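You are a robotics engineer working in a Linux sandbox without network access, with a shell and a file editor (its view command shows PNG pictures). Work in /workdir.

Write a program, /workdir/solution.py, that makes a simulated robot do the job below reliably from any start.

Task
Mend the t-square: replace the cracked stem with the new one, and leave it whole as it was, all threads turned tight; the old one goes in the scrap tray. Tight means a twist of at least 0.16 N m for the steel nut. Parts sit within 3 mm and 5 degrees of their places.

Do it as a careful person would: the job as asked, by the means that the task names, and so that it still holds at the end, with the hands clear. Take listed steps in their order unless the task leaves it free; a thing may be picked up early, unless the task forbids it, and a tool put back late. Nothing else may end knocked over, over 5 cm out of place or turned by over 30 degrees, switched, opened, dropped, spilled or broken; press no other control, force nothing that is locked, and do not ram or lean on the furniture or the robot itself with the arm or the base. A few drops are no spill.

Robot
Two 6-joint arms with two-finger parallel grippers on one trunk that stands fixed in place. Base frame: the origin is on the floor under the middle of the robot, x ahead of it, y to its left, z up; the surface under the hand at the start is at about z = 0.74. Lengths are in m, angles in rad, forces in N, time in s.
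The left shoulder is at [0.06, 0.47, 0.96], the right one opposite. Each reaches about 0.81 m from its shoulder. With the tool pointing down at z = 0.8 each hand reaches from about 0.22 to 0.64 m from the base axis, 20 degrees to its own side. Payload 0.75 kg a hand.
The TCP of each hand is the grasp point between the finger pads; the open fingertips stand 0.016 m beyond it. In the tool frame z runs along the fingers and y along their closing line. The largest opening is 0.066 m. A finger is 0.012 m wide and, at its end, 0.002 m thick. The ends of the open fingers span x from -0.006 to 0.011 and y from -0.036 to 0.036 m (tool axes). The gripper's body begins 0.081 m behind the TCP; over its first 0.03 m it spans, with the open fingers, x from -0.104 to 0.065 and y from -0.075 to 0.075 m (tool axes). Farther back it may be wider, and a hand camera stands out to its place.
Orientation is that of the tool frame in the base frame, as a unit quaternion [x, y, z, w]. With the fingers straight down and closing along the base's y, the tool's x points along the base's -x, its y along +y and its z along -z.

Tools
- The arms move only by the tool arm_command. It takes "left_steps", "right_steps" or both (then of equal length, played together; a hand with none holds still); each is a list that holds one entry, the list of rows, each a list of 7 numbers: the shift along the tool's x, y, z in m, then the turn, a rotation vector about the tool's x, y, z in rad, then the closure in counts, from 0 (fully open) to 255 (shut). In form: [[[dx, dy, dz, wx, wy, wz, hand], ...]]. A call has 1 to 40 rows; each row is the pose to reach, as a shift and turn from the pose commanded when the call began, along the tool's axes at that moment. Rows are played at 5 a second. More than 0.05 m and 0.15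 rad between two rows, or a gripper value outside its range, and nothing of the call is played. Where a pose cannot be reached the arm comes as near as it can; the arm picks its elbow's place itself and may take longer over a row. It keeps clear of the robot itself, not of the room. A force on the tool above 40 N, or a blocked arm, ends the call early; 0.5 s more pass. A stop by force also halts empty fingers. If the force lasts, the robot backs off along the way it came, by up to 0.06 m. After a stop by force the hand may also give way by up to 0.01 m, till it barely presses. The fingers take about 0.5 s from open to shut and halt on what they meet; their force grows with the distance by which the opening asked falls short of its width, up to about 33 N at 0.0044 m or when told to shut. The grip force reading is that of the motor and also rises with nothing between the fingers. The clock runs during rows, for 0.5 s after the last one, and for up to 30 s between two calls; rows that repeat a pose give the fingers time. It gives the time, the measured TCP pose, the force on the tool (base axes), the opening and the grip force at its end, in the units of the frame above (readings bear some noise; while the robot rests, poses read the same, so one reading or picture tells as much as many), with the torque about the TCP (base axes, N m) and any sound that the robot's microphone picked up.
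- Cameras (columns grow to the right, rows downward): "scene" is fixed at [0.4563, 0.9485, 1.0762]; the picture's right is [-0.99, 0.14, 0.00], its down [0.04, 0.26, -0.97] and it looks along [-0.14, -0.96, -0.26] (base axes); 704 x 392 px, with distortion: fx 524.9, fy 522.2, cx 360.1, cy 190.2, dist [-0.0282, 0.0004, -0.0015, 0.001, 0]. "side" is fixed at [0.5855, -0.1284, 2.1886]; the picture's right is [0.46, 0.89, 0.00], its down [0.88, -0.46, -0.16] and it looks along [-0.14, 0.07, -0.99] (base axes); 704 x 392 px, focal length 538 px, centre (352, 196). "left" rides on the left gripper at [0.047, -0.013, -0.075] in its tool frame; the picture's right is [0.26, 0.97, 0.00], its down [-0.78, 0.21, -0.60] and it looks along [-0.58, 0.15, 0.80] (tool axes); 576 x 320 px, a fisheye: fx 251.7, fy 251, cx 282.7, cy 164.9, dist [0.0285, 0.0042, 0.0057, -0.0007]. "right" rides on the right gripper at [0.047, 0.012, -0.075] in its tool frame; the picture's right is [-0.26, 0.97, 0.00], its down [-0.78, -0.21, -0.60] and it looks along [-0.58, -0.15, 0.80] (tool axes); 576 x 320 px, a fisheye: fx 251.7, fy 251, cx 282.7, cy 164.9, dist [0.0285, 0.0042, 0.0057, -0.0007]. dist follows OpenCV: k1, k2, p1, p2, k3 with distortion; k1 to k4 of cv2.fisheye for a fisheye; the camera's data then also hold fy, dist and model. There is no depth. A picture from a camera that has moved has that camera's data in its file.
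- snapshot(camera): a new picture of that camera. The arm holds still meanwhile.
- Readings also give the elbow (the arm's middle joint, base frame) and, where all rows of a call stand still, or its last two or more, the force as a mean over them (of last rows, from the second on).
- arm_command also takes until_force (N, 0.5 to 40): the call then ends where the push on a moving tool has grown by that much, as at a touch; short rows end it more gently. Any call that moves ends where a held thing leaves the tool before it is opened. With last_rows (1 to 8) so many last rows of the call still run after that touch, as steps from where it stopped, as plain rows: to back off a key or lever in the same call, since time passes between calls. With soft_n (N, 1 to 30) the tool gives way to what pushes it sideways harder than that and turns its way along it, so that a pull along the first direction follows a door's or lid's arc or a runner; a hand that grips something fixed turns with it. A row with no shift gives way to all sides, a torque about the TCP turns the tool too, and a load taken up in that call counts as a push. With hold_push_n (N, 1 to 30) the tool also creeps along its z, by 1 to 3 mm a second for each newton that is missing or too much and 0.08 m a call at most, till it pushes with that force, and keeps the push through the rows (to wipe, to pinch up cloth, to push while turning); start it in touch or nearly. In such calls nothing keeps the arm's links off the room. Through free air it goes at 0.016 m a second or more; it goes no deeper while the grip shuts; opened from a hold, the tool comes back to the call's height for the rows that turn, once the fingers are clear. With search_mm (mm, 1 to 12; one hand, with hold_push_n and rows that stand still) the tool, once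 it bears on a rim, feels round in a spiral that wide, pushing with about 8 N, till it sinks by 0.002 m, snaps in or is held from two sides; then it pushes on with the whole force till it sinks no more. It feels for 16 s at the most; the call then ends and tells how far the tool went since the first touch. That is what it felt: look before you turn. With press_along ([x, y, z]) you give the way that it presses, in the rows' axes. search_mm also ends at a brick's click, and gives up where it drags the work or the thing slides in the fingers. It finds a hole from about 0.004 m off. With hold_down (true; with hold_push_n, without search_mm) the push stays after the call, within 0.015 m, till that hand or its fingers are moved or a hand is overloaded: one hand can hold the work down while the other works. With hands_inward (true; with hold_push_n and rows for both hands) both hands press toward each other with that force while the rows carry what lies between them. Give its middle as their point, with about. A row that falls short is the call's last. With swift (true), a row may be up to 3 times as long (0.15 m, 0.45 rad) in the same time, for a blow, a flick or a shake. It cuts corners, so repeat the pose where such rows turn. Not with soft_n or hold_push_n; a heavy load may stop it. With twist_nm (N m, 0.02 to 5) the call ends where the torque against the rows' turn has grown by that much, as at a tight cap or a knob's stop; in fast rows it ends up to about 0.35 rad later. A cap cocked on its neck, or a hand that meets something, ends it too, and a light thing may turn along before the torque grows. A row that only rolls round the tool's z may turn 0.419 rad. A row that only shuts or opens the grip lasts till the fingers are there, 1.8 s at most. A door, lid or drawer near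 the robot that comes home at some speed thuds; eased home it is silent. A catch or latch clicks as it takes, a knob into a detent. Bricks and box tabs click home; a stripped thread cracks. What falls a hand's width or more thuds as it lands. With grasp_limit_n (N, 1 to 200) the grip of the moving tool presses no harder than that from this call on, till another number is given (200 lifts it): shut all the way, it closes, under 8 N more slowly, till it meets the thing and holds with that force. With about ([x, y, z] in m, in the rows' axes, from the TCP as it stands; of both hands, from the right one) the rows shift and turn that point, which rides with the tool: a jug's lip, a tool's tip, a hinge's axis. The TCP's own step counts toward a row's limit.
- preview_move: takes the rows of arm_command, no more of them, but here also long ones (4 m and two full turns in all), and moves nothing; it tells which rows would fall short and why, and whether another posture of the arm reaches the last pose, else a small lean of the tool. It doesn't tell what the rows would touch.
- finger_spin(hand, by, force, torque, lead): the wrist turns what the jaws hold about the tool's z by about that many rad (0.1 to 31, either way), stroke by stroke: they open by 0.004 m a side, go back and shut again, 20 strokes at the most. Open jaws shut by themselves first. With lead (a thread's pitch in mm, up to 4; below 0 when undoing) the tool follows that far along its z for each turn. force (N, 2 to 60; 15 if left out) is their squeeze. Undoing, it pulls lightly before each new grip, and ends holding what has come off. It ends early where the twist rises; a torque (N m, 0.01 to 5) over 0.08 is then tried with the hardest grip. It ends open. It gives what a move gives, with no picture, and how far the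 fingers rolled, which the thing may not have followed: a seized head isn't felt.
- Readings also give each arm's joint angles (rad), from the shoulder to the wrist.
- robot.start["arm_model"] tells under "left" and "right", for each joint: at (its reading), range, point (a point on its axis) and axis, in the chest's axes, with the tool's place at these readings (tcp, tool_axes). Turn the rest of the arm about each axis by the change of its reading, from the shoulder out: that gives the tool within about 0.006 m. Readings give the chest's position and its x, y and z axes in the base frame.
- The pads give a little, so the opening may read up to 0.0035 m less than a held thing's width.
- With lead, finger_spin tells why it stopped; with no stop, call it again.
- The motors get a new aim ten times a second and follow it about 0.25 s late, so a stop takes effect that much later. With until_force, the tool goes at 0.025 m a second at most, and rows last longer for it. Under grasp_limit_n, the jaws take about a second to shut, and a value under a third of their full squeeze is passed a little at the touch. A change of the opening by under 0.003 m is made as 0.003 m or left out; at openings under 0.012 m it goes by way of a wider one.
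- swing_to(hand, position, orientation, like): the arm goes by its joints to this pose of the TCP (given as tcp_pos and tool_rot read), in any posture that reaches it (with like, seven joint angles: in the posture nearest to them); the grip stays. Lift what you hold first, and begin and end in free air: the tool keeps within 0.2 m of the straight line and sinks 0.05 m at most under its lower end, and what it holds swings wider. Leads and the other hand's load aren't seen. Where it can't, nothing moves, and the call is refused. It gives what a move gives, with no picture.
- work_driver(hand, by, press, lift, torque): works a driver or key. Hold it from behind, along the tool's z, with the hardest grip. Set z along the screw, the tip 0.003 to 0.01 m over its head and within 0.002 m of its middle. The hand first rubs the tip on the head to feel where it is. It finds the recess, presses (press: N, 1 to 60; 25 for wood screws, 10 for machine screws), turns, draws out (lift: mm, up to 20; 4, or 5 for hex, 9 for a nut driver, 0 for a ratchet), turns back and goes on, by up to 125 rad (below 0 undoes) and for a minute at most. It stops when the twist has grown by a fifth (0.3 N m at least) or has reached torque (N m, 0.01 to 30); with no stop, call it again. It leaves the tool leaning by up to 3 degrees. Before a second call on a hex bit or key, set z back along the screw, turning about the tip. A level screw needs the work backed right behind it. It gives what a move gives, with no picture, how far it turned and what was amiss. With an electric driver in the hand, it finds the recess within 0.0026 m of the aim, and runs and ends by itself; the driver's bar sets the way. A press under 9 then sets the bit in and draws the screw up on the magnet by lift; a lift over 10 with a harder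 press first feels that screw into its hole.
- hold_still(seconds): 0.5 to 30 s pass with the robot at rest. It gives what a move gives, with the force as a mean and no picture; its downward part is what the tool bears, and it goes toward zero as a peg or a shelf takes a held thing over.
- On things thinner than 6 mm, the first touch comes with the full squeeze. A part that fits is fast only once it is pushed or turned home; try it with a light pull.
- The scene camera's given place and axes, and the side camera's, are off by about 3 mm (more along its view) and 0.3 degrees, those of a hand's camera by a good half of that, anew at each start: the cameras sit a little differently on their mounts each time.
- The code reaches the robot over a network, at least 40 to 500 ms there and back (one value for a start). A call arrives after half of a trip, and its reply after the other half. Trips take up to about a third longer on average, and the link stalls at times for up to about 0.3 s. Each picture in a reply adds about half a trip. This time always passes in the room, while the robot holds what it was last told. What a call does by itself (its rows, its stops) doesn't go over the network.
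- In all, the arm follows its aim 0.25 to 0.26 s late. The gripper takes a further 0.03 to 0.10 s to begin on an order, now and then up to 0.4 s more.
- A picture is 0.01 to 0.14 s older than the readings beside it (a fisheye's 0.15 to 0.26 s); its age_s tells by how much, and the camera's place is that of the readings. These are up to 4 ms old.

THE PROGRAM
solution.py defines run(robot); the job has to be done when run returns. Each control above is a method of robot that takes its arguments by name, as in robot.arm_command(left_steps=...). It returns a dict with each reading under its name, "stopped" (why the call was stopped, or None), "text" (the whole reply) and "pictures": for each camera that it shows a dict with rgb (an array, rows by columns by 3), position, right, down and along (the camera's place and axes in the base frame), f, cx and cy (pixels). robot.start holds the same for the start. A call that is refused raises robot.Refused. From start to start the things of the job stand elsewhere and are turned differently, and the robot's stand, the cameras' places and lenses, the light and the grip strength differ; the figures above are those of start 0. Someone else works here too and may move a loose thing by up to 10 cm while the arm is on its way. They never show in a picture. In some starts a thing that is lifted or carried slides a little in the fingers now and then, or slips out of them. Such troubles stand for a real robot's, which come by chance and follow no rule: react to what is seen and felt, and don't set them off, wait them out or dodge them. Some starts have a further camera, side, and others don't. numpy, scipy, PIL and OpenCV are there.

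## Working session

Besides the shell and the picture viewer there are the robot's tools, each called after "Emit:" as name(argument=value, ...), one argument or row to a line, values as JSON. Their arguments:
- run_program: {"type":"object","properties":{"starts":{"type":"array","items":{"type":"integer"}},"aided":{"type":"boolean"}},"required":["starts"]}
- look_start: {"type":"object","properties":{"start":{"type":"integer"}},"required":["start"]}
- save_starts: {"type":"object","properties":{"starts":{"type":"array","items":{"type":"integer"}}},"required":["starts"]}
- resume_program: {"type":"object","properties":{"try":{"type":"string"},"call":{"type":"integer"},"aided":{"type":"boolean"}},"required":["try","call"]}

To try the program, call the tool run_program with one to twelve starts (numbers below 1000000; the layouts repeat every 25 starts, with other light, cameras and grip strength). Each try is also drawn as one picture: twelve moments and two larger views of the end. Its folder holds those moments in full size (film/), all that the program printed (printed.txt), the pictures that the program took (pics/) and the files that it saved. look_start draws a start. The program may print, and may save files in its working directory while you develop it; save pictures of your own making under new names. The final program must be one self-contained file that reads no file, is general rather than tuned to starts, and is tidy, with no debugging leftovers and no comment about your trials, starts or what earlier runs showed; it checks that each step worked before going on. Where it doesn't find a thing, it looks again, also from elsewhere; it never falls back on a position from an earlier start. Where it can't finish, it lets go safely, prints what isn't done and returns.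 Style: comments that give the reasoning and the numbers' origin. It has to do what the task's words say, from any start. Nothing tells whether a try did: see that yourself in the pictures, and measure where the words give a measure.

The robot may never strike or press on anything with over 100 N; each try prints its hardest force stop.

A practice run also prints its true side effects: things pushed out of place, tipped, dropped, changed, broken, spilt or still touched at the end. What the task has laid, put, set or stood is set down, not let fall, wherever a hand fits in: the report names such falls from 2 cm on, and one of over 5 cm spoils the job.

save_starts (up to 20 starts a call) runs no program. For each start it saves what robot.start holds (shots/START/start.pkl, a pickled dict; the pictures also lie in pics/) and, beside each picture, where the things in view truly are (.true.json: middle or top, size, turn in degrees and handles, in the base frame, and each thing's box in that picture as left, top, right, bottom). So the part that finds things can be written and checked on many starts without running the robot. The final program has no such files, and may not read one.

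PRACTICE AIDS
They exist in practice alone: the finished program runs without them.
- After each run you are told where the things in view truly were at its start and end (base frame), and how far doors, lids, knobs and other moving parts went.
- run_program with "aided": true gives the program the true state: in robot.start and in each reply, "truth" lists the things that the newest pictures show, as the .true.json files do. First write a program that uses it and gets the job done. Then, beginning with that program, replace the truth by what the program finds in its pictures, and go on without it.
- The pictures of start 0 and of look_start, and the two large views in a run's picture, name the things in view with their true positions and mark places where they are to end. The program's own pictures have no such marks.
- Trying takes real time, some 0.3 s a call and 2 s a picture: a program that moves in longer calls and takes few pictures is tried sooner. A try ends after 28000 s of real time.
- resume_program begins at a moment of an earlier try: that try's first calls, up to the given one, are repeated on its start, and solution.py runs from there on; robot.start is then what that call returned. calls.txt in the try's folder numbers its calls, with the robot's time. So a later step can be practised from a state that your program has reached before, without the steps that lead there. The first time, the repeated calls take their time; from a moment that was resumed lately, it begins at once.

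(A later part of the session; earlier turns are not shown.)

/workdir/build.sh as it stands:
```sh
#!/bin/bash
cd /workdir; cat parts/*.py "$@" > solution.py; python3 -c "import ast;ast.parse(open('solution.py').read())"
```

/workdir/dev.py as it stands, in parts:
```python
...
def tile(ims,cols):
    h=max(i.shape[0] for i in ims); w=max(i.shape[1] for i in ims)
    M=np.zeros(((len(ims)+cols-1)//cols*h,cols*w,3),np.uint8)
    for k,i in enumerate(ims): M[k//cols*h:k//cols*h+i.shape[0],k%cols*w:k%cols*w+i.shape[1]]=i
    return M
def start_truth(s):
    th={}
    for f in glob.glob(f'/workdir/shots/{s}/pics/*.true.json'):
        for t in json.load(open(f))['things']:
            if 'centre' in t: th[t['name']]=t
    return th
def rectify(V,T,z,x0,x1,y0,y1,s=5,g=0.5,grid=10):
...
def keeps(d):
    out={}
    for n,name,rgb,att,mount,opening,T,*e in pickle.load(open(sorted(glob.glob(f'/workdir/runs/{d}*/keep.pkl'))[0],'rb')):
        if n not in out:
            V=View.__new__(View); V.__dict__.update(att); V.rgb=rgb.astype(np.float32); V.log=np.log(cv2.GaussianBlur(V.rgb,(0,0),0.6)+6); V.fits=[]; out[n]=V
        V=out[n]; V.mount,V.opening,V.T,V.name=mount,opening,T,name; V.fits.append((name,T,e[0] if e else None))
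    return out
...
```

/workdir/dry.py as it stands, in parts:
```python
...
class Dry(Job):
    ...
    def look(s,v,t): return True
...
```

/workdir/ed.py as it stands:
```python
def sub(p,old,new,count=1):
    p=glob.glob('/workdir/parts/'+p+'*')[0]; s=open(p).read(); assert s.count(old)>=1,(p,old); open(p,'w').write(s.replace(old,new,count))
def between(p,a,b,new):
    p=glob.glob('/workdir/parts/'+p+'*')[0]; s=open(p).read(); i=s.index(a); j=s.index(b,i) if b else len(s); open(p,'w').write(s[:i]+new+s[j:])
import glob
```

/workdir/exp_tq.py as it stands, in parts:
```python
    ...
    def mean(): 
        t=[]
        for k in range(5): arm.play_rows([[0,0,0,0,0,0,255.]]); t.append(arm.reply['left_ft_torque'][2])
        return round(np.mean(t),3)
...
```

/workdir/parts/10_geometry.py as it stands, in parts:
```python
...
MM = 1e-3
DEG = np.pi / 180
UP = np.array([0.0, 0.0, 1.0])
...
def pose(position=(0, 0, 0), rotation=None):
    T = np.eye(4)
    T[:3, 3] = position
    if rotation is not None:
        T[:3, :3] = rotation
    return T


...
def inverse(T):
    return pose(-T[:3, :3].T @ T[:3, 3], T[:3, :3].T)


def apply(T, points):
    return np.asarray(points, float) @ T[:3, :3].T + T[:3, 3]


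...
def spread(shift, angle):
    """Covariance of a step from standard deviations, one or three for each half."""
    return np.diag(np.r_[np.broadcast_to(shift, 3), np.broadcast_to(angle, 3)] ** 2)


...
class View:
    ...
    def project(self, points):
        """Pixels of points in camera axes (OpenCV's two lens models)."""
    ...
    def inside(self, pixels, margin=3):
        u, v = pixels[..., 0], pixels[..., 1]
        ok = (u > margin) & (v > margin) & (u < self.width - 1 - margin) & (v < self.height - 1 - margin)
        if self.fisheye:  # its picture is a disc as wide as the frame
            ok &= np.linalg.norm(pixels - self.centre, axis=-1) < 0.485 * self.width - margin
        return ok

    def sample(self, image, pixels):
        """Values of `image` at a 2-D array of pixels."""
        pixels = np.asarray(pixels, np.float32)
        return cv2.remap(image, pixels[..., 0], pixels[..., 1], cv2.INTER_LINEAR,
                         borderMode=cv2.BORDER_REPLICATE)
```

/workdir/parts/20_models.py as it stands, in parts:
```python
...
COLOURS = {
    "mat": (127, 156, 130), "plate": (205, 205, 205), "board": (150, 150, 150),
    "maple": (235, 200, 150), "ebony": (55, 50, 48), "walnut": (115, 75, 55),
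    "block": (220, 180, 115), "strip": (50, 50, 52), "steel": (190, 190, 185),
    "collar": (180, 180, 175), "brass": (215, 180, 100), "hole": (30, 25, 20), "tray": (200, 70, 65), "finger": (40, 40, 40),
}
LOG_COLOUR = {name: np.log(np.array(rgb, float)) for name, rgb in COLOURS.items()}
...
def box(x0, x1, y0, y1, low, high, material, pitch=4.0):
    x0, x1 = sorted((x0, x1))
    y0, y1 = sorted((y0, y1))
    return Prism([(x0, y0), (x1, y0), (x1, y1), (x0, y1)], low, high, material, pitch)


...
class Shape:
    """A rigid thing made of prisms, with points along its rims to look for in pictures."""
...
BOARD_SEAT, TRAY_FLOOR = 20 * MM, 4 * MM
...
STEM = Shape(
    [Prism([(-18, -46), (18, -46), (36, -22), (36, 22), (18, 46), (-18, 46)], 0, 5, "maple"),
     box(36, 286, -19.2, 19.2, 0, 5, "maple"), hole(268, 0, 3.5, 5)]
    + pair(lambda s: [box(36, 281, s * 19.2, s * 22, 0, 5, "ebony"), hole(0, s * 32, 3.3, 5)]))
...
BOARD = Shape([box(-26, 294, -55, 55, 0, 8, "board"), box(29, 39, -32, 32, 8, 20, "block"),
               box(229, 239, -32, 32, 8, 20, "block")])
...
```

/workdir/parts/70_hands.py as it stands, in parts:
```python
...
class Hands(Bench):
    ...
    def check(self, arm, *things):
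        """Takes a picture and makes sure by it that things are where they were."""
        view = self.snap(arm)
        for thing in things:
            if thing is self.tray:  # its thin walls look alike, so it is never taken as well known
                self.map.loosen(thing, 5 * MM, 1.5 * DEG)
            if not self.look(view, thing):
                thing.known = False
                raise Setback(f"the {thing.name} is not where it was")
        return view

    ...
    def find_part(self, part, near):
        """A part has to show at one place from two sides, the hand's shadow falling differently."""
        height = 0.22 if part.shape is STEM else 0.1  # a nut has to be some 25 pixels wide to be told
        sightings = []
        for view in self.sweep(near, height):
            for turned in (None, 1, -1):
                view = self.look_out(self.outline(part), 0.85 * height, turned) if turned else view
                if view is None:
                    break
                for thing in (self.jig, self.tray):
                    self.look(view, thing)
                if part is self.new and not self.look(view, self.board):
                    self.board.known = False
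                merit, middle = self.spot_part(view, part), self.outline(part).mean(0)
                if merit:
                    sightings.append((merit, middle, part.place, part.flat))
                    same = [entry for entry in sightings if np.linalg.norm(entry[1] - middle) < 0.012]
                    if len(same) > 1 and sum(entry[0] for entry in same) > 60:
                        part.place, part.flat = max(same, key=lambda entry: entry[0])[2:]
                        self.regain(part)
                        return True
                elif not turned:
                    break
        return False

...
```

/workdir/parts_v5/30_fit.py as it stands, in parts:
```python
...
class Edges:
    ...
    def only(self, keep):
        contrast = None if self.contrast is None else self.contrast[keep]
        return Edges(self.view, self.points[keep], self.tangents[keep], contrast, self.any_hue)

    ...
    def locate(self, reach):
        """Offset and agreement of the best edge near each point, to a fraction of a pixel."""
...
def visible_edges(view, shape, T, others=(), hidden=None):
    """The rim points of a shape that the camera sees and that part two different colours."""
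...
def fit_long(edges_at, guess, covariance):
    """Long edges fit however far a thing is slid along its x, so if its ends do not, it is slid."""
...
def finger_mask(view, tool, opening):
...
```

View /workdir/v/a.png

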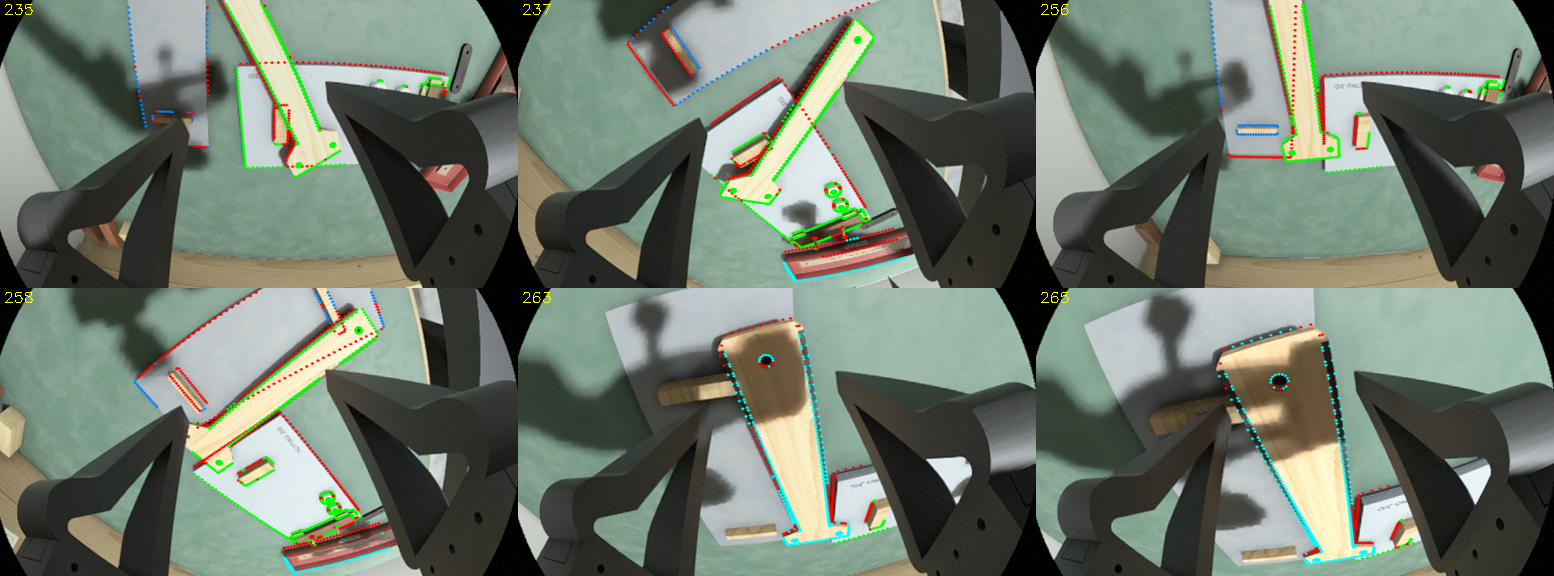

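View /workdir/runs/030_start22/film.png

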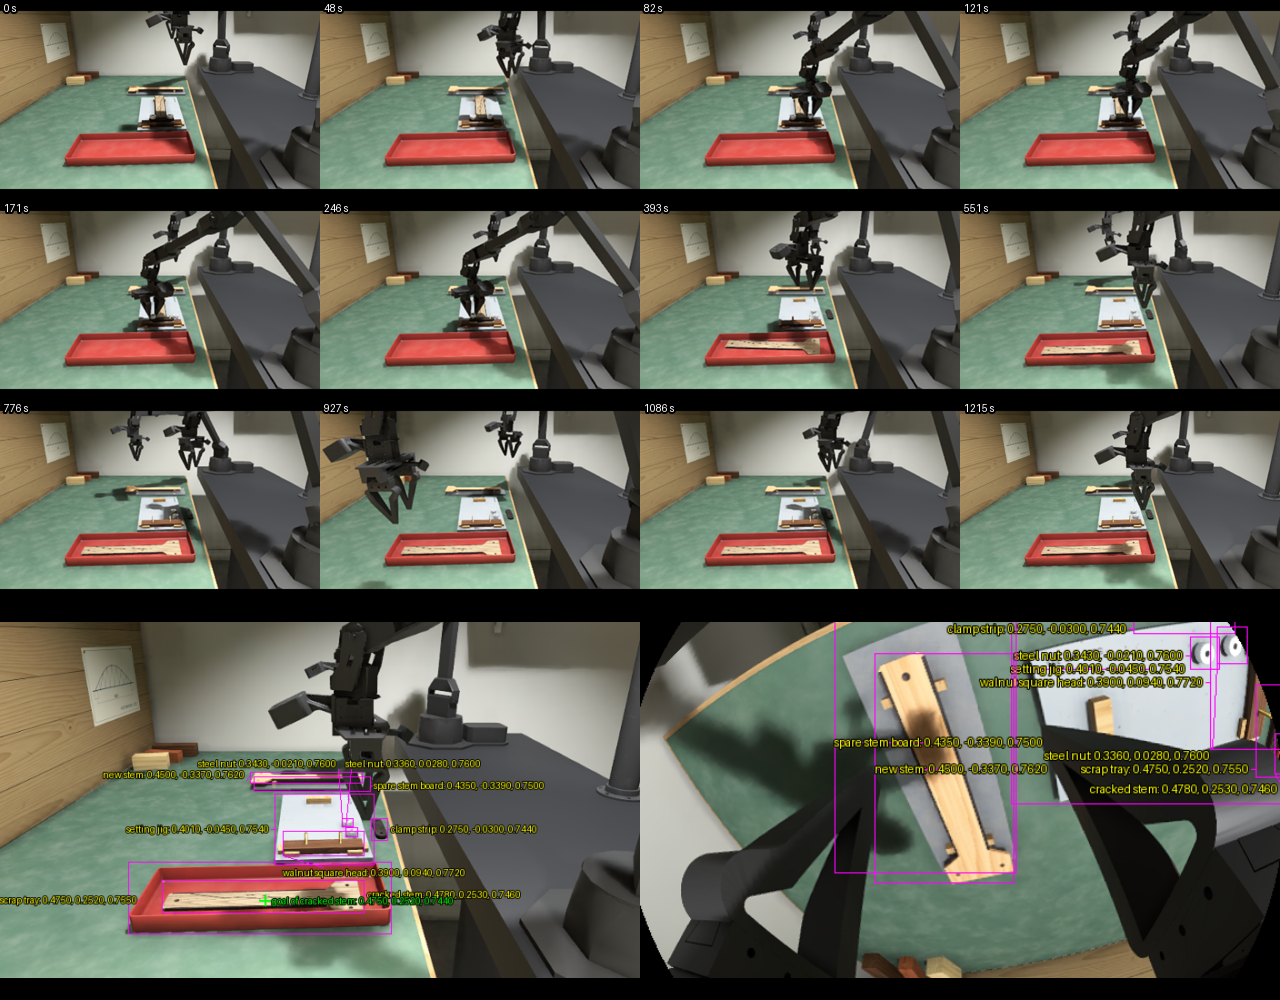

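```bash
cd /workdir && cat runs/02[489]_*/notes.txt | grep "look spare" | awk '{split($8,a,"/"); if (a[2]>=50) print $6}' | sort -n | awk '{a[NR]=$1} END{print NR,a[1],a[2],a[3],a[5],a[10],a[int(NR/2)]}'; sed -n '1,/^class Fit/p' parts/30_fit.py; grep -n "COLOURS\|\"board\"" -A3 parts/20_models.py | head -24
```

```text
46 0.59 0.69 0.70 0.71 0.73 0.82


# ---------------------------------------------------------------- fitting shapes to pictures

class Edges:
    """Edge points in camera axes, with their pixels, normals and the colour step to expect."""

    def __init__(self, view, points, tangents, contrast=None, any_hue=False):
        self.view, self.points, self.tangents = view, points, tangents
        self.contrast, self.any_hue = contrast, any_hue
        self.pixels = view.project(points)
        self.along = unit(view.project(points + 1e-5 * tangents) - self.pixels)
        self.normal = np.c_[-self.along[:, 1], self.along[:, 0]]

    def only(self, keep):
        contrast = None if self.contrast is None else self.contrast[keep]
        return Edges(self.view, self.points[keep], self.tangents[keep], contrast, self.any_hue)

    def jacobian(self):
        """Pixels that each point moves along its normal for a small step in camera axes."""
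        moved = [self.view.project(self.points + 1e-6 * e) - self.pixels for e in np.eye(3)]
        shift = np.stack([(m * self.normal).sum(1) for m in moved], 1) / 1e-6
        return np.c_[shift, np.cross(self.points, shift)]

    def profiles(self, image, offsets):
        """The picture across each edge, averaged over 3 pixels along it against the grain."""
        grid = self.pixels[:, None] + offsets[None, :, None] * self.normal[:, None]
        return sum(self.view.sample(image, grid + k * self.along[:, None]) for k in (-1, 0, 1)) / 3

    def answer(self, before, after):
        """How well steps in log colour (point x offset x channel) agree with the expected one, 0 to 1.

        Shadows change brightness but not hue, so hue counts three times as much. Where no
        step is given, any will do that stands out of the grain.
        """
        def stretched(c):
            grey = c.mean(-1, keepdims=True)
            return grey + (c - grey) * (0 if self.any_hue else 3)
        want, got = stretched(self.contrast)[:, None], stretched(after - before)
        size = np.linalg.norm(want, axis=-1)
        along = (want * got).sum(-1) / (size + 1e-9)
        stray = np.sqrt(np.maximum((got**2).sum(-1) - along**2, 0))
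        grain = 0.02 + 4 * np.exp(-(before + after).mean(-1) / 2)  # about 4 grey levels
        strength = np.where(size > 0, along - 0.6 * stray, np.linalg.norm(after - before, axis=-1) - grain)
        return np.tanh(np.maximum(strength, 0) / (0.15 + 0.25 * size))

    def table(self, reach):
        """Agreement at whole-pixel offsets from -reach to reach along each normal."""
        values = self.profiles(self.view.log, np.arange(-reach - 1, reach + 2.0))
        return self.answer(values[:, :-2], values[:, 2:])

    def locate(self, reach):
        """Offset and agreement of the best edge near each point, to a fraction of a pixel."""
        offsets = np.arange(-reach - 1, reach + 1.01, 0.5)
        values = self.profiles(self.view.rgb, offsets) + 6
        step = values[:, 4:] - values[:, :-4]
        agreement = self.answer(np.log(values[:, :-4]), np.log(values[:, 4:]))
        # The logarithm would pull the edge to its dark side, so the peak is taken on grey levels.
        step = step / values.mean(1, keepdims=True)
        slope = np.where(self.contrast.any(1)[:, None], (step * unit(self.contrast)[:, None]).sum(-1),
                         np.linalg.norm(step, axis=-1))
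        peak = np.zeros(slope.shape, bool)
        peak[:, 1:-1] = (slope[:, 1:-1] >= slope[:, :-2]) & (slope[:, 1:-1] > slope[:, 2:])
        offsets = offsets[2:-2]
        merit = peak * agreement * np.exp(-0.5 * (offsets / reach) ** 2)
        rows, k = np.arange(len(slope)), np.clip(merit.argmax(1), 1, len(offsets) - 2)
        a, b, c = slope[rows, k - 1], slope[rows, k], slope[rows, k + 1]
        fraction = np.clip((a - c) / (2 * (a - 2 * b + c) - 1e-9), -0.5, 0.5)
        return offsets[k] + 0.5 * fraction, (peak * agreement)[rows, k]


def visible_edges(view, shape, T, others=(), hidden=None):
    """The rim points of a shape that the camera sees and that part two different colours."""
    edges = Edges(view, apply(T, shape.points), shape.tangents @ T[:3, :3].T)
    keep = view.inside(edges.pixels) & (edges.points[:, 2] > 0.01)
    if hidden is not None:
        keep &= view.sample(hidden, edges.pixels[None])[0] == 0
    edges, owner = edges.only(keep), shape.owner[keep]
    distance = np.linalg.norm(edges.points, axis=1)
    colours, own, covered = [], False, False
    for offset in (-1.2, 1.2, -0.15, 0.15):
        rays = view.rays(edges.pixels + offset * edges.normal)
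        depth, colour, which = shape.hit(T, rays)
        colour[np.isinf(depth)] = LOG_COLOUR["mat"]
        for other, place in others:
            other_depth, other_colour, _ = other.hit(place, rays)
            nearer = other_depth < depth
            depth[nearer], colour[nearer], which[nearer] = other_depth[nearer], other_colour[nearer], -1
        colours.append(colour)
        if abs(offset) < 1:
            own, covered = own | (which == owner), covered | (which != owner) & (depth < distance - MM)
    edges.contrast = colours[1] - colours[0]
    close = colours[3] - colours[2]
    # The fold between two faces of one material may be lit either way, so it is left out.
    keep = own & ~covered & close.any(1) & (np.abs(np.abs(close) + SIDE_SHADE).max(1) > 0.001)
    # Glossy parts mirror the room and holes show what lies below: either may be the lighter side.
    shiny = np.array([prism.material in ("steel", "collar", "strip", "hole") for prism in shape.prisms])[owner]
    edges.contrast[shiny] = 0
    keep &= shiny | (np.linalg.norm(close, axis=1) > 0.1) & ((unit(close) * unit(edges.contrast)).sum(1) > 0.8)
    keep &= np.abs((unit(edges.points) * edges.tangents).sum(1)) < 0.97
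    return edges.only(keep)


class Fit:
6:COLOURS = {
7:    "mat": (127, 156, 130), "plate": (205, 205, 205), "board": (150, 150, 150),
8-    "maple": (235, 200, 150), "ebony": (55, 50, 48), "walnut": (115, 75, 55),
9-    "block": (220, 180, 115), "strip": (50, 50, 52), "steel": (190, 190, 185),
10-    "collar": (180, 180, 175), "brass": (215, 180, 100), "hole": (30, 25, 20), "tray": (200, 70, 65), "finger": (40, 40, 40),
--
12:LOG_COLOUR = {name: np.log(np.array(rgb, float)) for name, rgb in COLOURS.items()}
13-SIDE_SHADE = np.log(0.65)  # the lamps hang overhead, so upright faces are the darker ones
14-
15-
--
136:BOARD = Shape([box(-26, 294, -55, 55, 0, 8, "board"), box(29, 39, -32, 32, 8, 20, "block"),
137-               box(229, 239, -32, 32, 8, 20, "block")])
138-NUT = Shape([disc(0, 0, 12.1, 4, 12.5, "steel", 36), hole(0, 0, 3.2, 12.5, 20),  # the knurled ring
139-             disc(0, 0, 6.9, 0, 4, "collar", 16), hole(0, 0, 3.2, 0.08, 20)])
```

```bash
cd /workdir && python3 - <<'E'
from dev import *
print(start_truth(13)['spare stem board'])
K=keeps('030_start13'); ims=[]
for n in (235,237,256):
    V=K[n]; T=[T for name,T,e in V.fits if 'board' in name][0]
    ims.append(rectify(V,T,8,-50,320,-80,80,s=3,g=.8))
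    px=V.project(apply(T,np.array([(100,45,8),(100,70,0),(100,-45,8),(100,-70,0)])*MM)); print(V.sample(V.rgb,px[None]).round())
cv2.imwrite('v/a.png',tile(ims,1)[::1])
E
```

```text
{'name': 'spare stem board', 'centre': [0.417, -0.282, 0.75], 'size': [0.32, 0.11, 0.02], 'yaw': -179.0, 'tilt': 0, 'foot_top_z': [0.74, 0.76], 'box': [-16, -89, 108, 123]}
[[[143. 151. 154.]
  [ 61.  82.  68.]
  [ 57.  61.  60.]
  [ 20.  23.  16.]]]
[[[ 76.  80.  79.]
  [ 48.  49.  44.]
  [167. 178. 180.]
  [121. 150. 134.]]]
[[[ 70.  74.  73.]
  [ 51.  67.  56.]
  [ 98.  86.  68.]
  [234. 214. 162.]]]
```

View /workdir/v/a.png

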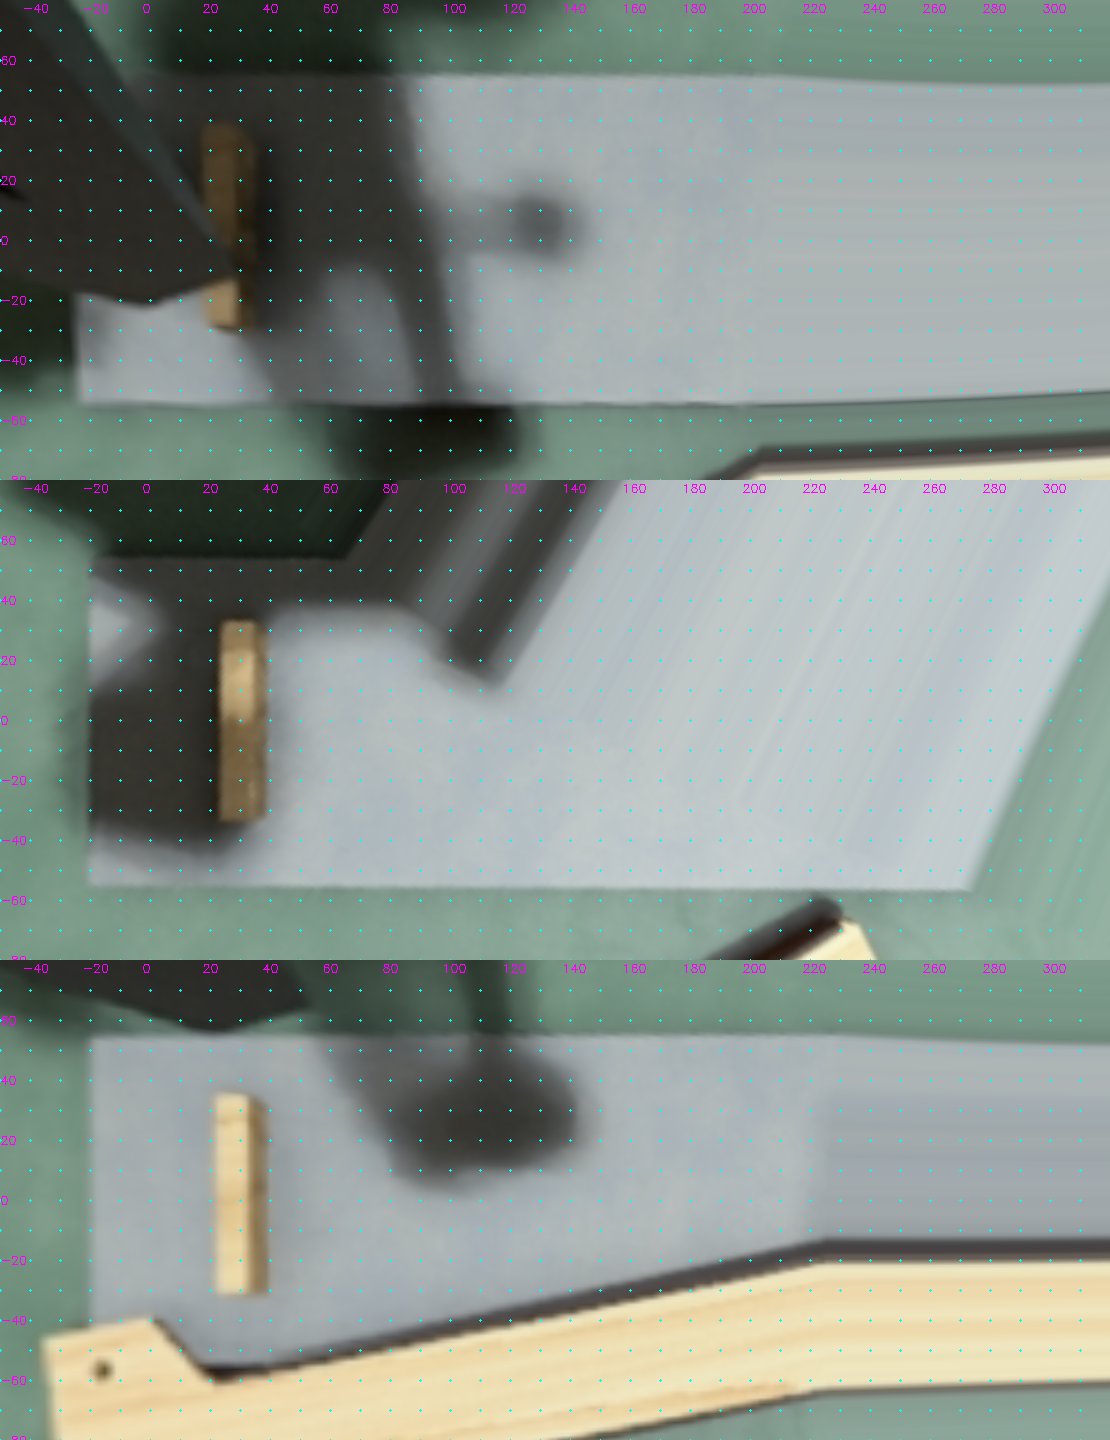

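```bash
cd /workdir && cat > t_board.py <<'E'
from dev import *
import os
views=[]
for d in sorted(glob.glob('runs/029_*'))+sorted(glob.glob('runs/028_*'))[:3]:
    K=keeps(os.path.basename(d))
    for n,V in K.items():
        f=[(T,e) for name,T,e in V.fits if 'board' in name and e is not None and e[1].sum()>200]
        if f: V.hidden=finger_mask(V,V.mount,V.opening); views.append((V,f[-1][0]))
print(len(views))
def score(shape,sel=lambda P:np.ones(len(P),bool)):
    s=n=0
    for V,T in views:
        e=visible_edges(V,shape,T,[(STEM,T@pose(UP*BOARD_SEAT))],V.hidden)
        P=apply(inverse(T),e.points)/MM; e=e.only(sel(P))
        if len(e.points)<3: continue
        o,a=e.locate(2); s+=(a*np.exp(-(o/.8)**2)).sum(); n+=len(o)
    return s/max(n,1)
print('height x halfwidth')
for h in (2,3,4,5,6,8,10): print(h,np.array([score(Shape([box(-26,294,-w,w,0,h,'board')]),lambda P:abs(P[:,1])>w-.1) for w in (53,54,55,56,57)]))
print('far end')
for h in (2,3,4,6,8): print(h,np.array([score(Shape([box(x,294,-55,55,0,h,'board')]),lambda P:P[:,0]<x+.1) for x in (-30,-28,-26,-24,-22,-20)]))
print('near end')
for h in (2,3,4,6,8): print(h,np.array([score(Shape([box(-26,x,-55,55,0,h,'board')]),lambda P:P[:,0]>x-.1) for x in (290,292,294,296,298)]))
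E
python3 t_board.py
```

```text
35
height x halfwidth
2 [0.01 0.05 0.13 0.18 0.19]
3 [0.01 0.05 0.14 0.21 0.2 ]
4 [0.01 0.07 0.18 0.26 0.16]
5 [0.02 0.09 0.23 0.27 0.1 ]
6 [0.02 0.12 0.29 0.22 0.05]
8 [0.06 0.24 0.3  0.09 0.02]
10 [0.16 0.29 0.16 0.04 0.01]
far end
2 [0.07 0.03 0.01 0.   0.   0.01]
3 [0.11 0.03 0.01 0.01 0.   0.01]
4 [0.13 0.07 0.01 0.01 0.01 0.01]
6 [0.08 0.16 0.09 0.01 0.01 0.01]
8 [0.03 0.06 0.15 0.1  0.02 0.01]
near end
2 [0.   0.05 0.08 0.   0.01]
3 [0.01 0.04 0.13 0.   0.01]
4 [0.02 0.02 0.36 0.   0.03]
6 [0.01 0.01 0.45 0.02 0.03]
8 [0.01 0.01 0.52 0.02 0.03]
```

```bash
cd /workdir && cat > t_board2.py <<'E'
exec(open('t_board.py').read().split("print('height")[0])
R=[]
for V,T in views:
    for s in (1,-1):
        P=np.array([[(x,s*49,8),(x,s*72,0)] for x in range(60,280,20)])*MM; px=V.project(apply(T,P))
        ok=V.inside(px).all(1)&(V.sample(V.hidden,px)==0).all(1); c=V.sample(V.rgb,px)[ok]
        c=c[(c[:,1,1]>100)&(c[:,1,1]>c[:,1,0]*1.1)&(c[:,0,1]>100)]
        if len(c)>2: R.append(np.median(np.log(c[:,0]/c[:,1]),0))
R=np.array(R); print(len(R),np.median(R,0),R.std(0),np.exp(np.median(R,0))*COLOURS['mat'])
for col in ((150,150,150),(160,165,160),(170,180,170),(180,195,180)):
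    LOG_COLOUR['board']=np.log(np.array(col,float)); print(col,score(Shape([box(-26,294,-55,55,0,8,'board')])))
E
python3 t_board2.py
```

```text
35
63 [0.4  0.19 0.35] [0.04 0.03 0.04] [188.74 187.97 184.82]
(150, 150, 150) 0.3144591080784403
(160, 165, 160) 0.5476519777364366
(170, 180, 170) 0.5934648363102476
(180, 195, 180) 0.5906182638914508
```

```bash
cd /workdir && cat > p.py <<'E'
from ed import *
sub('20','"board": (150, 150, 150)','"board": (180, 184, 180)')
sub('70','''                for thing in (self.jig, self.tray):
                    self.look(view, thing)
                if part is self.new and not self.look(view, self.board):
                    self.board.known = False
''','''                for thing in self.things:
                    self.look(view, thing)
''')
E
python3 p.py; cat parts/35_find.py | sed -n 1,60p; cat > t_board3.py <<'E'
from dev import *
for run in ('030_start13','030_start22','030_start20'):
    K=keeps(run); out=[]
    for n,V in K.items():
        f=[(T,e) for name,T,e in V.fits if 'board' in name and e is not None and len(e[1])>=50]
        st=[(STEM,T) for name,T,e in V.fits if 'new stem' in name]
        if f and n>230:
            V.hidden=finger_mask(V,V.mount,V.opening)
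            r=fit_long(lambda T:visible_edges(V,BOARD,T,st[-1:],V.hidden),f[-1][0],spread(2*MM,.4*DEG)); out.append('%.2f>%.2f'%(f[-1][1][1].mean(),r.support))
    print(run,*out[:16])
E
python3 t_board3.py; python3 t_spot.py 0 12 | cut -c1-200
```

```text
# ---------------------------------------------------------------- searching a picture for a shape

def hues(log):
    """Red against green, and green against blue."""
    return np.stack([log[..., 0] - log[..., 1], log[..., 1] - log[..., 2]], -1)


def kinds(hue, mat):
    """How much a hue looks like mat, grey, wood or the tray's red, going by the mat's own hue."""
    known = hues(np.array([LOG_COLOUR[name] for name in ("mat", "plate", "maple", "tray")]))
    known[3] = (known[2] + known[3]) / 2  # glare and shade leave the red much paler
    distance = (((hue - mat)[..., None, :] - (known - known[0])) ** 2).sum(-1)
    weight = np.exp(-(distance - distance.min(-1, keepdims=True)) / (2 * 0.09**2))
    return weight / weight.sum(-1, keepdims=True)


def colours_at(view, pixels, clear):
    """The kinds of colour at some pixels, fading out in the dark."""
    flat = view.sample(cv2.GaussianBlur(view.log, (0, 0), 1.2), pixels)
    hue, grey = hues(flat), flat.mean(-1)
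    # In glare the red is cut off first, which would make pale wood look green.
    hue[..., 0] = np.where(flat[..., 0] > np.log(250), hue.max(-1), hue[..., 0])
    # A camera's colour cast shifts all hues alike, by up to 0.08; the lit mat shows how.
    mat = hues(LOG_COLOUR["mat"])
    like = clear & (grey > np.log(60)) & (np.linalg.norm(hue - mat, axis=-1) < 0.13)
    if like.sum() > 100:
        mat = np.median(hue[like], 0)
    return kinds(hue, mat) * np.clip(np.exp(grey) / 40, 0, 1)[..., None]


def colour_plan(shape, cell):
    """Places on and around a shape, seen from above, and each kind of colour's worth there."""
    low, high = shape.points[:, :2].min(0) - 0.02, shape.points[:, :2].max(0) + 0.02
    grid = np.stack(np.meshgrid(*[np.arange(a, b, cell / 2) for a, b in zip(low, high)]), -1)
    places = grid.reshape(-1, 2)
    depth, colour, _ = shape.hit(pose(-100 * UP), unit(np.c_[places, np.full(len(places), -100)]))
    on = np.isfinite(depth)
    width = 2 * int(0.018 / (cell / 2)) + 1
    near = cv2.dilate(on.reshape(grid.shape[:2]).astype(np.uint8), np.ones((width, width), np.uint8))
    around = (near.ravel() > 0) & ~on
    kind = kinds(hues(colour), hues(LOG_COLOUR["mat"])).argmax(1)
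    own = np.bincount(kind[on], minlength=4) > 0.2 * on.sum()
    # Each of the shape's main colours has an equal say, and so has the absence of them around it.
    worth = np.zeros((len(places), 4))
    worth[around] = np.where(own, -1, 1) / around.sum()
    for k in range(4):
        cells = on & (kind == k)
        worth[cells] = np.where(np.arange(4) == k, 1, -1) / max(cells.sum(), 0.2 * on.sum())
    return places, worth / np.abs(worth[:, 0]).sum()


def doubled(x, y):
    """A direction with its angle doubled, so that an edge looks the same from either side."""
    return np.stack([x * x - y * y, 2 * x * y], -1)


def likely_poses(view, camera, shape, height, count):
    """Scores and level poses at which a shape's plan best matches the picture, laid flat at a height.
030_start13 0.65>0.73 0.40>0.55 0.48>0.67 0.23>0.64 0.64>0.54 0.76>0.74 0.61>0.44 0.58>0.46 0.51>0.41 0.83>0.72 0.80>0.70 0.51>0.42 0.75>0.62 0.50>0.38 0.83>0.77 0.75>0.62
030_start22 0.86>0.81 0.72>0.76 0.91>0.70 0.67>0.81 0.31>0.50 0.27>0.44 0.47>0.57 0.55>0.62 0.35>0.49 0.20>0.34 0.28>0.37 0.54>0.51 0.30>0.38 0.40>0.31 0.22>0.40 0.30>0.46
030_start20 0.86>0.73 0.77>0.72 0.34>0.71 0.38>0.58 0.95>0.82 0.65>0.52 0.94>0.72 0.75>0.75
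 0 | setti    3    3  -0.9 [0.87/0.82/658/1196 0.55/0.33/329/193 0.55/0.26/296/134 0.87/0.82/658/1196] | scrap   12   -0  -1.5 [0.81/0.97/96/182 0.81/0.97/95/181 0.80/0.93/93/171 0.80/0.93/94/172] | s
 1 | setti   -2   -4  -0.8 [0.55/0.12/88/19 0.87/0.83/298/593 0.65/0.28/71/47 0.00/0.04/0/-59] | scrap    5   -4  -0.9 [0.85/0.93/96/146 0.85/0.93/100/150 0.36/0.02/57/-42 0.39/0.02/63/-36] | spare   
 2 | setti   -1   -5  -2.6 [0.51/0.15/50/1 0.83/0.81/348/710 0.15/0.23/24/-61 0.54/0.66/38/21] | scrap   14   -2  -3.5 [0.97/0.98/130/243 0.97/0.98/129/242 0.97/0.99/130/244 0.39/0.02/52/-44] | spare 
 3 | setti    0   -1   0.2 [0.89/0.86/718/1370 0.48/0.29/321/113 0.63/0.57/88/77 0.63/0.67/53/37] | scrap    2    2   0.5 [0.88/0.90/121/206 0.88/0.92/120/206 0.36/0.02/49/-47 0.36/0.02/49/-47] | spar
 4 | setti    4   -0   1.4 [0.83/0.85/480/1040 0.26/0.33/109/-52 0.00/0.00/0/0 0.00/0.07/0/-25] | scrap   -2    2   1.4 [0.93/0.96/125/227 0.92/0.94/124/224 0.38/0.02/50/-45 0.37/0.02/49/-45] | spare 
 5 | setti    4    8   2.5 [0.78/0.84/418/925 0.32/0.44/109/40 0.23/0.26/113/-149 0.00/0.03/0/-54] | scrap   -6   11   4.5 [0.87/0.96/90/150 0.87/0.96/90/149 0.31/0.02/42/-60 0.27/0.02/36/-69] | spare
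 6 | setti False [0.53/0.62/236/360 0.24/0.32/78/-50 0.00/0.03/0/-56 0.26/0.32/139/-72] | scrap    8   12   0.8 [0.84/0.93/121/227 0.83/0.93/120/226 0.89/0.91/111/181 0.89/0.94/109/180] | spare   -9  
 7 | setti    7    3   1.1 [0.81/0.82/467/891 0.54/0.51/173/148 0.53/0.51/170/145 0.52/0.31/69/35] | scrap    6    3   0.5 [0.84/0.91/100/176 0.86/0.91/101/178 0.69/0.70/82/117 0.68/0.68/80/111] | spa
 8 | setti    7   13   3.2 [0.27/0.12/67/-80 0.78/0.82/390/819 0.09/0.16/18/-115 0.08/0.11/25/-158] | scrap   -5   12   3.3 [0.88/0.97/102/182 0.86/0.97/101/180 0.24/0.02/33/-75 0.25/0.02/34/-74] | sp
 9 | setti False [0.00/0.03/0/-61 0.00/0.00/0/0 0.00/0.00/0/0 0.00/0.00/0/0] | scrap False [0.88/0.26/42/36 1.00/0.67/41/41 1.00/0.67/41/41 1.00/0.67/41/41] | spare    5   -5   0.5 [0.81/0.77/283/350 
10 | setti    6   10   1.1 [0.80/0.78/569/1017 0.42/0.31/266/65 0.35/0.18/244/-159 0.10/0.15/29/-198] | scrap    8   12  -0.9 [0.76/0.90/85/150 0.76/0.95/85/154 0.32/0.05/28/-22 0.40/0.07/32/-5] | spa
11 | setti   -1   -0  -0.4 [0.73/0.84/307/670 0.10/0.11/18/-114 0.02/0.06/7/-213 0.00/0.03/0/-48] | scrap   -1    5   0.5 [0.91/0.96/128/233 0.91/0.96/128/233 0.36/0.02/51/-49 0.34/0.02/48/-54] | spar
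```

```bash
cd /workdir && cat > p.py <<'E'
from ed import *
sub('70','''            if not self.look(view, thing):
                thing.known = False''','''            # Without its stem, the grey board stands out too little from the mat to be missed.
            if not self.look(view, thing) and (thing is not self.board or self.new.sure):
                thing.known = False''')
E
python3 p.py; ./build.sh harness.py drops2.py
```

```text
(no output)
```

Emit:
run_program(
  starts=[13,22,21,23,24,14],
  aided=true,
)

```text
start 13: the program ran to its end; ended at 785 s after 343 calls; force stops 0; side effects: none; picture: runs/031_start13/film.png
truly, at the start (base frame, m): setting jig middle [0.498, 0.003, 0.754], turned -82.0 degrees; walnut square head middle [0.479, 0.141, 0.772], turned -82.0 degrees; new stem middle [0.417, -0.282, 0.762], turned -179.0 degrees; clamp strip middle [0.479, 0.141, 0.777], turned -82.0 degrees; steel nut middle [0.447, 0.137, 0.787], turned -82.0 degrees; steel nut middle [0.51, 0.146, 0.787], turned -82.0 degrees; cracked stem middle [0.497, 0.009, 0.771], turned -82.0 degrees; scrap tray top [0.45, 0.325, 0.744], turned -11.0 degrees; scrap tray middle [0.45, 0.325, 0.755], turned -11.0 degrees; spare stem board middle [0.417, -0.282, 0.75], turned -179.0 degrees
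truly, at the end (base frame, m): setting jig middle [0.498, 0.002, 0.754], turned -82.0 degrees; walnut square head middle [0.479, 0.141, 0.772], turned -82.0 degrees; new stem middle [0.497, 0.007, 0.771], turned -82.0 degrees; clamp strip middle [0.368, 0.193, 0.744], turned -82.0 degrees; steel nut middle [0.435, 0.072, 0.76], turned -81.0 degrees; steel nut middle [0.434, 0.025, 0.76], turned -106.0 degrees; cracked stem middle [0.453, 0.324, 0.746], turned -12.0 degrees; scrap tray top [0.45, 0.325, 0.744], turned -11.0 degrees; spare stem board middle [0.417, -0.282, 0.75], turned -179.0 degrees; scrap tray middle [0.45, 0.325, 0.755], turned -11.0 degrees
setback: dropped on purpose
setback: dropped on purpose
setback: dropped on purpose
setback: dropped on purpose
setback: dropped on purpose
the t-square is mended

start 22: the program ran to its end; ended at 792 s after 382 calls; force stops 0; side effects: none; picture: runs/031_start22/film.png
truly, at the start (base frame, m): setting jig middle [0.401, -0.045, 0.754], turned -86.0 degrees; walnut square head middle [0.39, 0.094, 0.772], turned -86.0 degrees; new stem middle [0.435, -0.339, 0.762], turned -179.0 degrees; clamp strip middle [0.39, 0.094, 0.777], turned -86.0 degrees; steel nut middle [0.358, 0.092, 0.787], turned -86.0 degrees; steel nut middle [0.422, 0.097, 0.787], turned -86.0 degrees; cracked stem middle [0.401, -0.039, 0.771], turned -86.0 degrees; scrap tray top [0.475, 0.252, 0.744], turned 4.0 degrees; scrap tray middle [0.475, 0.252, 0.755], turned 4.0 degrees; spare stem board middle [0.435, -0.339, 0.75], turned -179.0 degrees
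truly, at the end (base frame, m): setting jig middle [0.401, -0.046, 0.754], turned -86.0 degrees; walnut square head middle [0.391, 0.094, 0.772], turned -86.0 degrees; new stem middle [0.402, -0.04, 0.771], turned -86.0 degrees; clamp strip middle [0.273, -0.003, 0.744], turned 5.0 degrees; steel nut middle [0.336, 0.03, 0.76], turned -92.0 degrees; steel nut middle [0.343, -0.017, 0.76], turned -85.0 degrees; cracked stem middle [0.479, 0.252, 0.746], turned 4.0 degrees; scrap tray top [0.475, 0.252, 0.744], turned 4.0 degrees; spare stem board middle [0.435, -0.342, 0.75], turned -178.0 degrees; scrap tray middle [0.475, 0.252, 0.755], turned 4.0 degrees
setback: dropped on purpose
setback: dropped on purpose
setback: dropped on purpose
setback: dropped on purpose
setback: dropped on purpose
setback: dropped on purpose
the t-square is mended

start 21: the program ran to its end; ended at 695 s after 317 calls; force stops 0; side effects: none; picture: runs/031_start21/film.png
truly, at the start (base frame, m): setting jig middle [0.408, -0.001, 0.754], turned -76.0 degrees; walnut square head middle [0.373, 0.134, 0.772], turned -76.0 degrees; new stem middle [0.475, -0.284, 0.762], turned -172.0 degrees; clamp strip middle [0.373, 0.134, 0.777], turned -76.0 degrees; steel nut middle [0.342, 0.127, 0.787], turned -76.0 degrees; steel nut middle [0.404, 0.142, 0.787], turned -76.0 degrees; cracked stem middle [0.406, 0.005, 0.771], turned -76.0 degrees; scrap tray top [0.475, 0.284, 0.744], turned 1.0 degrees; scrap tray middle [0.475, 0.284, 0.755], turned 1.0 degrees; spare stem board middle [0.475, -0.284, 0.75], turned -172.0 degrees
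truly, at the end (base frame, m): setting jig middle [0.408, -0.001, 0.754], turned -76.0 degrees; walnut square head middle [0.373, 0.134, 0.772], turned -76.0 degrees; new stem middle [0.406, 0.003, 0.771], turned -76.0 degrees; clamp strip middle [0.353, -0.017, 0.758], turned 15.0 degrees; steel nut middle [0.332, 0.061, 0.76], turned -92.0 degrees; steel nut middle [0.453, 0.089, 0.76], turned -86.0 degrees; cracked stem middle [0.475, 0.283, 0.746], turned 1.0 degrees; scrap tray top [0.475, 0.284, 0.744], turned 1.0 degrees; spare stem board middle [0.475, -0.284, 0.75], turned -172.0 degrees; scrap tray middle [0.475, 0.284, 0.755], turned 1.0 degrees
setback: dropped on purpose
setback: dropped on purpose
setback: dropped on purpose
setback: dropped on purpose
the t-square is mended

start 23: the program ran to its end; ended at 662 s after 304 calls; force stops 0; side effects: none; picture: runs/031_start23/film.png
truly, at the start (base frame, m): setting jig middle [0.433, -0.062, 0.754], turned -87.0 degrees; walnut square head middle [0.426, 0.078, 0.772], turned -87.0 degrees; new stem middle [0.486, -0.36, 0.762], turned 180.0 degrees; clamp strip middle [0.426, 0.078, 0.777], turned -87.0 degrees; steel nut middle [0.394, 0.077, 0.787], turned -87.0 degrees; steel nut middle [0.458, 0.08, 0.787], turned -87.0 degrees; cracked stem middle [0.433, -0.056, 0.771], turned -87.0 degrees; scrap tray top [0.502, 0.263, 0.744], turned 3.0 degrees; spare stem board middle [0.486, -0.36, 0.75], turned 180.0 degrees; scrap tray middle [0.502, 0.263, 0.755], turned 3.0 degrees
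truly, at the end (base frame, m): setting jig middle [0.433, -0.062, 0.754], turned -87.0 degrees; walnut square head middle [0.427, 0.078, 0.772], turned -87.0 degrees; new stem middle [0.434, -0.057, 0.771], turned -87.0 degrees; clamp strip middle [0.544, 0.156, 0.744], turned -87.0 degrees; steel nut middle [0.37, 0.011, 0.76], turned -89.0 degrees; steel nut middle [0.46, 0.145, 0.746], turned -117.0 degrees; cracked stem middle [0.506, 0.263, 0.746], turned 3.0 degrees; scrap tray top [0.502, 0.264, 0.744], turned 3.0 degrees; spare stem board middle [0.486, -0.36, 0.75], turned 180.0 degrees; scrap tray middle [0.502, 0.264, 0.755], turned 3.0 degrees
setback: dropped on purpose
setback: dropped on purpose
setback: dropped on purpose
setback: dropped on purpose
the t-square is mended

start 24: the program ran to its end; ended at 1054 s after 460 calls; force stops 0; side effects: none; picture: runs/031_start24/film.png
truly, at the start (base frame, m): setting jig middle [0.431, -0.088, 0.754], turned -120.0 degrees; walnut square head middle [0.502, 0.032, 0.772], turned -120.0 degrees; new stem middle [0.458, -0.388, 0.762], turned -169.0 degrees; clamp strip middle [0.502, 0.032, 0.777], turned -120.0 degrees; steel nut middle [0.474, 0.049, 0.787], turned -120.0 degrees; steel nut middle [0.53, 0.016, 0.787], turned -120.0 degrees; cracked stem middle [0.434, -0.083, 0.771], turned -120.0 degrees; scrap tray top [0.465, 0.204, 0.744], turned 1.0 degrees; spare stem board middle [0.458, -0.388, 0.75], turned -169.0 degrees; scrap tray middle [0.465, 0.204, 0.755], turned 1.0 degrees
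truly, at the end (base frame, m): setting jig middle [0.423, -0.099, 0.754], turned -118.0 degrees; walnut square head middle [0.489, 0.024, 0.772], turned -118.0 degrees; new stem middle [0.425, -0.094, 0.771], turned -118.0 degrees; clamp strip middle [0.293, 0.053, 0.744], turned -16.0 degrees; steel nut middle [0.411, -0.005, 0.76], turned -137.0 degrees; steel nut middle [0.382, -0.04, 0.76], turned -133.0 degrees; cracked stem middle [0.468, 0.203, 0.746], turned 2.0 degrees; scrap tray top [0.465, 0.204, 0.744], turned 1.0 degrees; spare stem board middle [0.458, -0.388, 0.75], turned -169.0 degrees; scrap tray middle [0.465, 0.204, 0.755], turned 1.0 degrees
setback: dropped on purpose
setback: dropped on purpose
setback: the right arm did not get there (stopped in row 5 (right hand): the held thing left the tool; the commanded pose is now the measured one)
setback: dropped on purpose
setback: dropped on purpose
setback: the right arm did not get there (stopped in row 8 (right hand): the held thing left the tool; the commanded pose is now the measured one)
setback: dropped on purpose
setback: dropped on purpose
the t-square is mended

start 14: the program ran to its end; ended at 918 s after 372 calls; force stops 0; side effects: none; picture: runs/031_start14/film.png
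truly, at the start (base frame, m): setting jig middle [0.623, 0.06, 0.754], turned -55.0 degrees; walnut square head middle [0.543, 0.175, 0.772], turned -55.0 degrees; new stem middle [0.528, -0.242, 0.762], turned -176.0 degrees; clamp strip middle [0.543, 0.175, 0.777], turned -55.0 degrees; steel nut middle [0.517, 0.157, 0.787], turned -55.0 degrees; steel nut middle [0.569, 0.193, 0.787], turned -55.0 degrees; cracked stem middle [0.62, 0.065, 0.771], turned -55.0 degrees; scrap tray top [0.566, 0.371, 0.744], turned 8.0 degrees; spare stem board middle [0.528, -0.242, 0.75], turned -176.0 degrees; scrap tray middle [0.566, 0.371, 0.755], turned 8.0 degrees
truly, at the end (base frame, m): setting jig middle [0.623, 0.06, 0.754], turned -55.0 degrees; walnut square head middle [0.543, 0.174, 0.772], turned -55.0 degrees; new stem middle [0.62, 0.064, 0.771], turned -55.0 degrees; clamp strip middle [0.433, 0.234, 0.744], turned -55.0 degrees; steel nut middle [0.478, 0.211, 0.746], turned -77.0 degrees; steel nut middle [0.526, 0.245, 0.746], turned -71.0 degrees; cracked stem middle [0.569, 0.38, 0.746], turned 6.0 degrees; scrap tray top [0.567, 0.379, 0.744], turned 6.0 degrees; spare stem board middle [0.528, -0.242, 0.75], turned -176.0 degrees; scrap tray middle [0.567, 0.379, 0.755], turned 6.0 degrees
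setback: dropped on purpose
setback: dropped on purpose
setback: dropped on purpose
setback: dropped on purpose
setback: dropped on purpose
the t-square is mended
```

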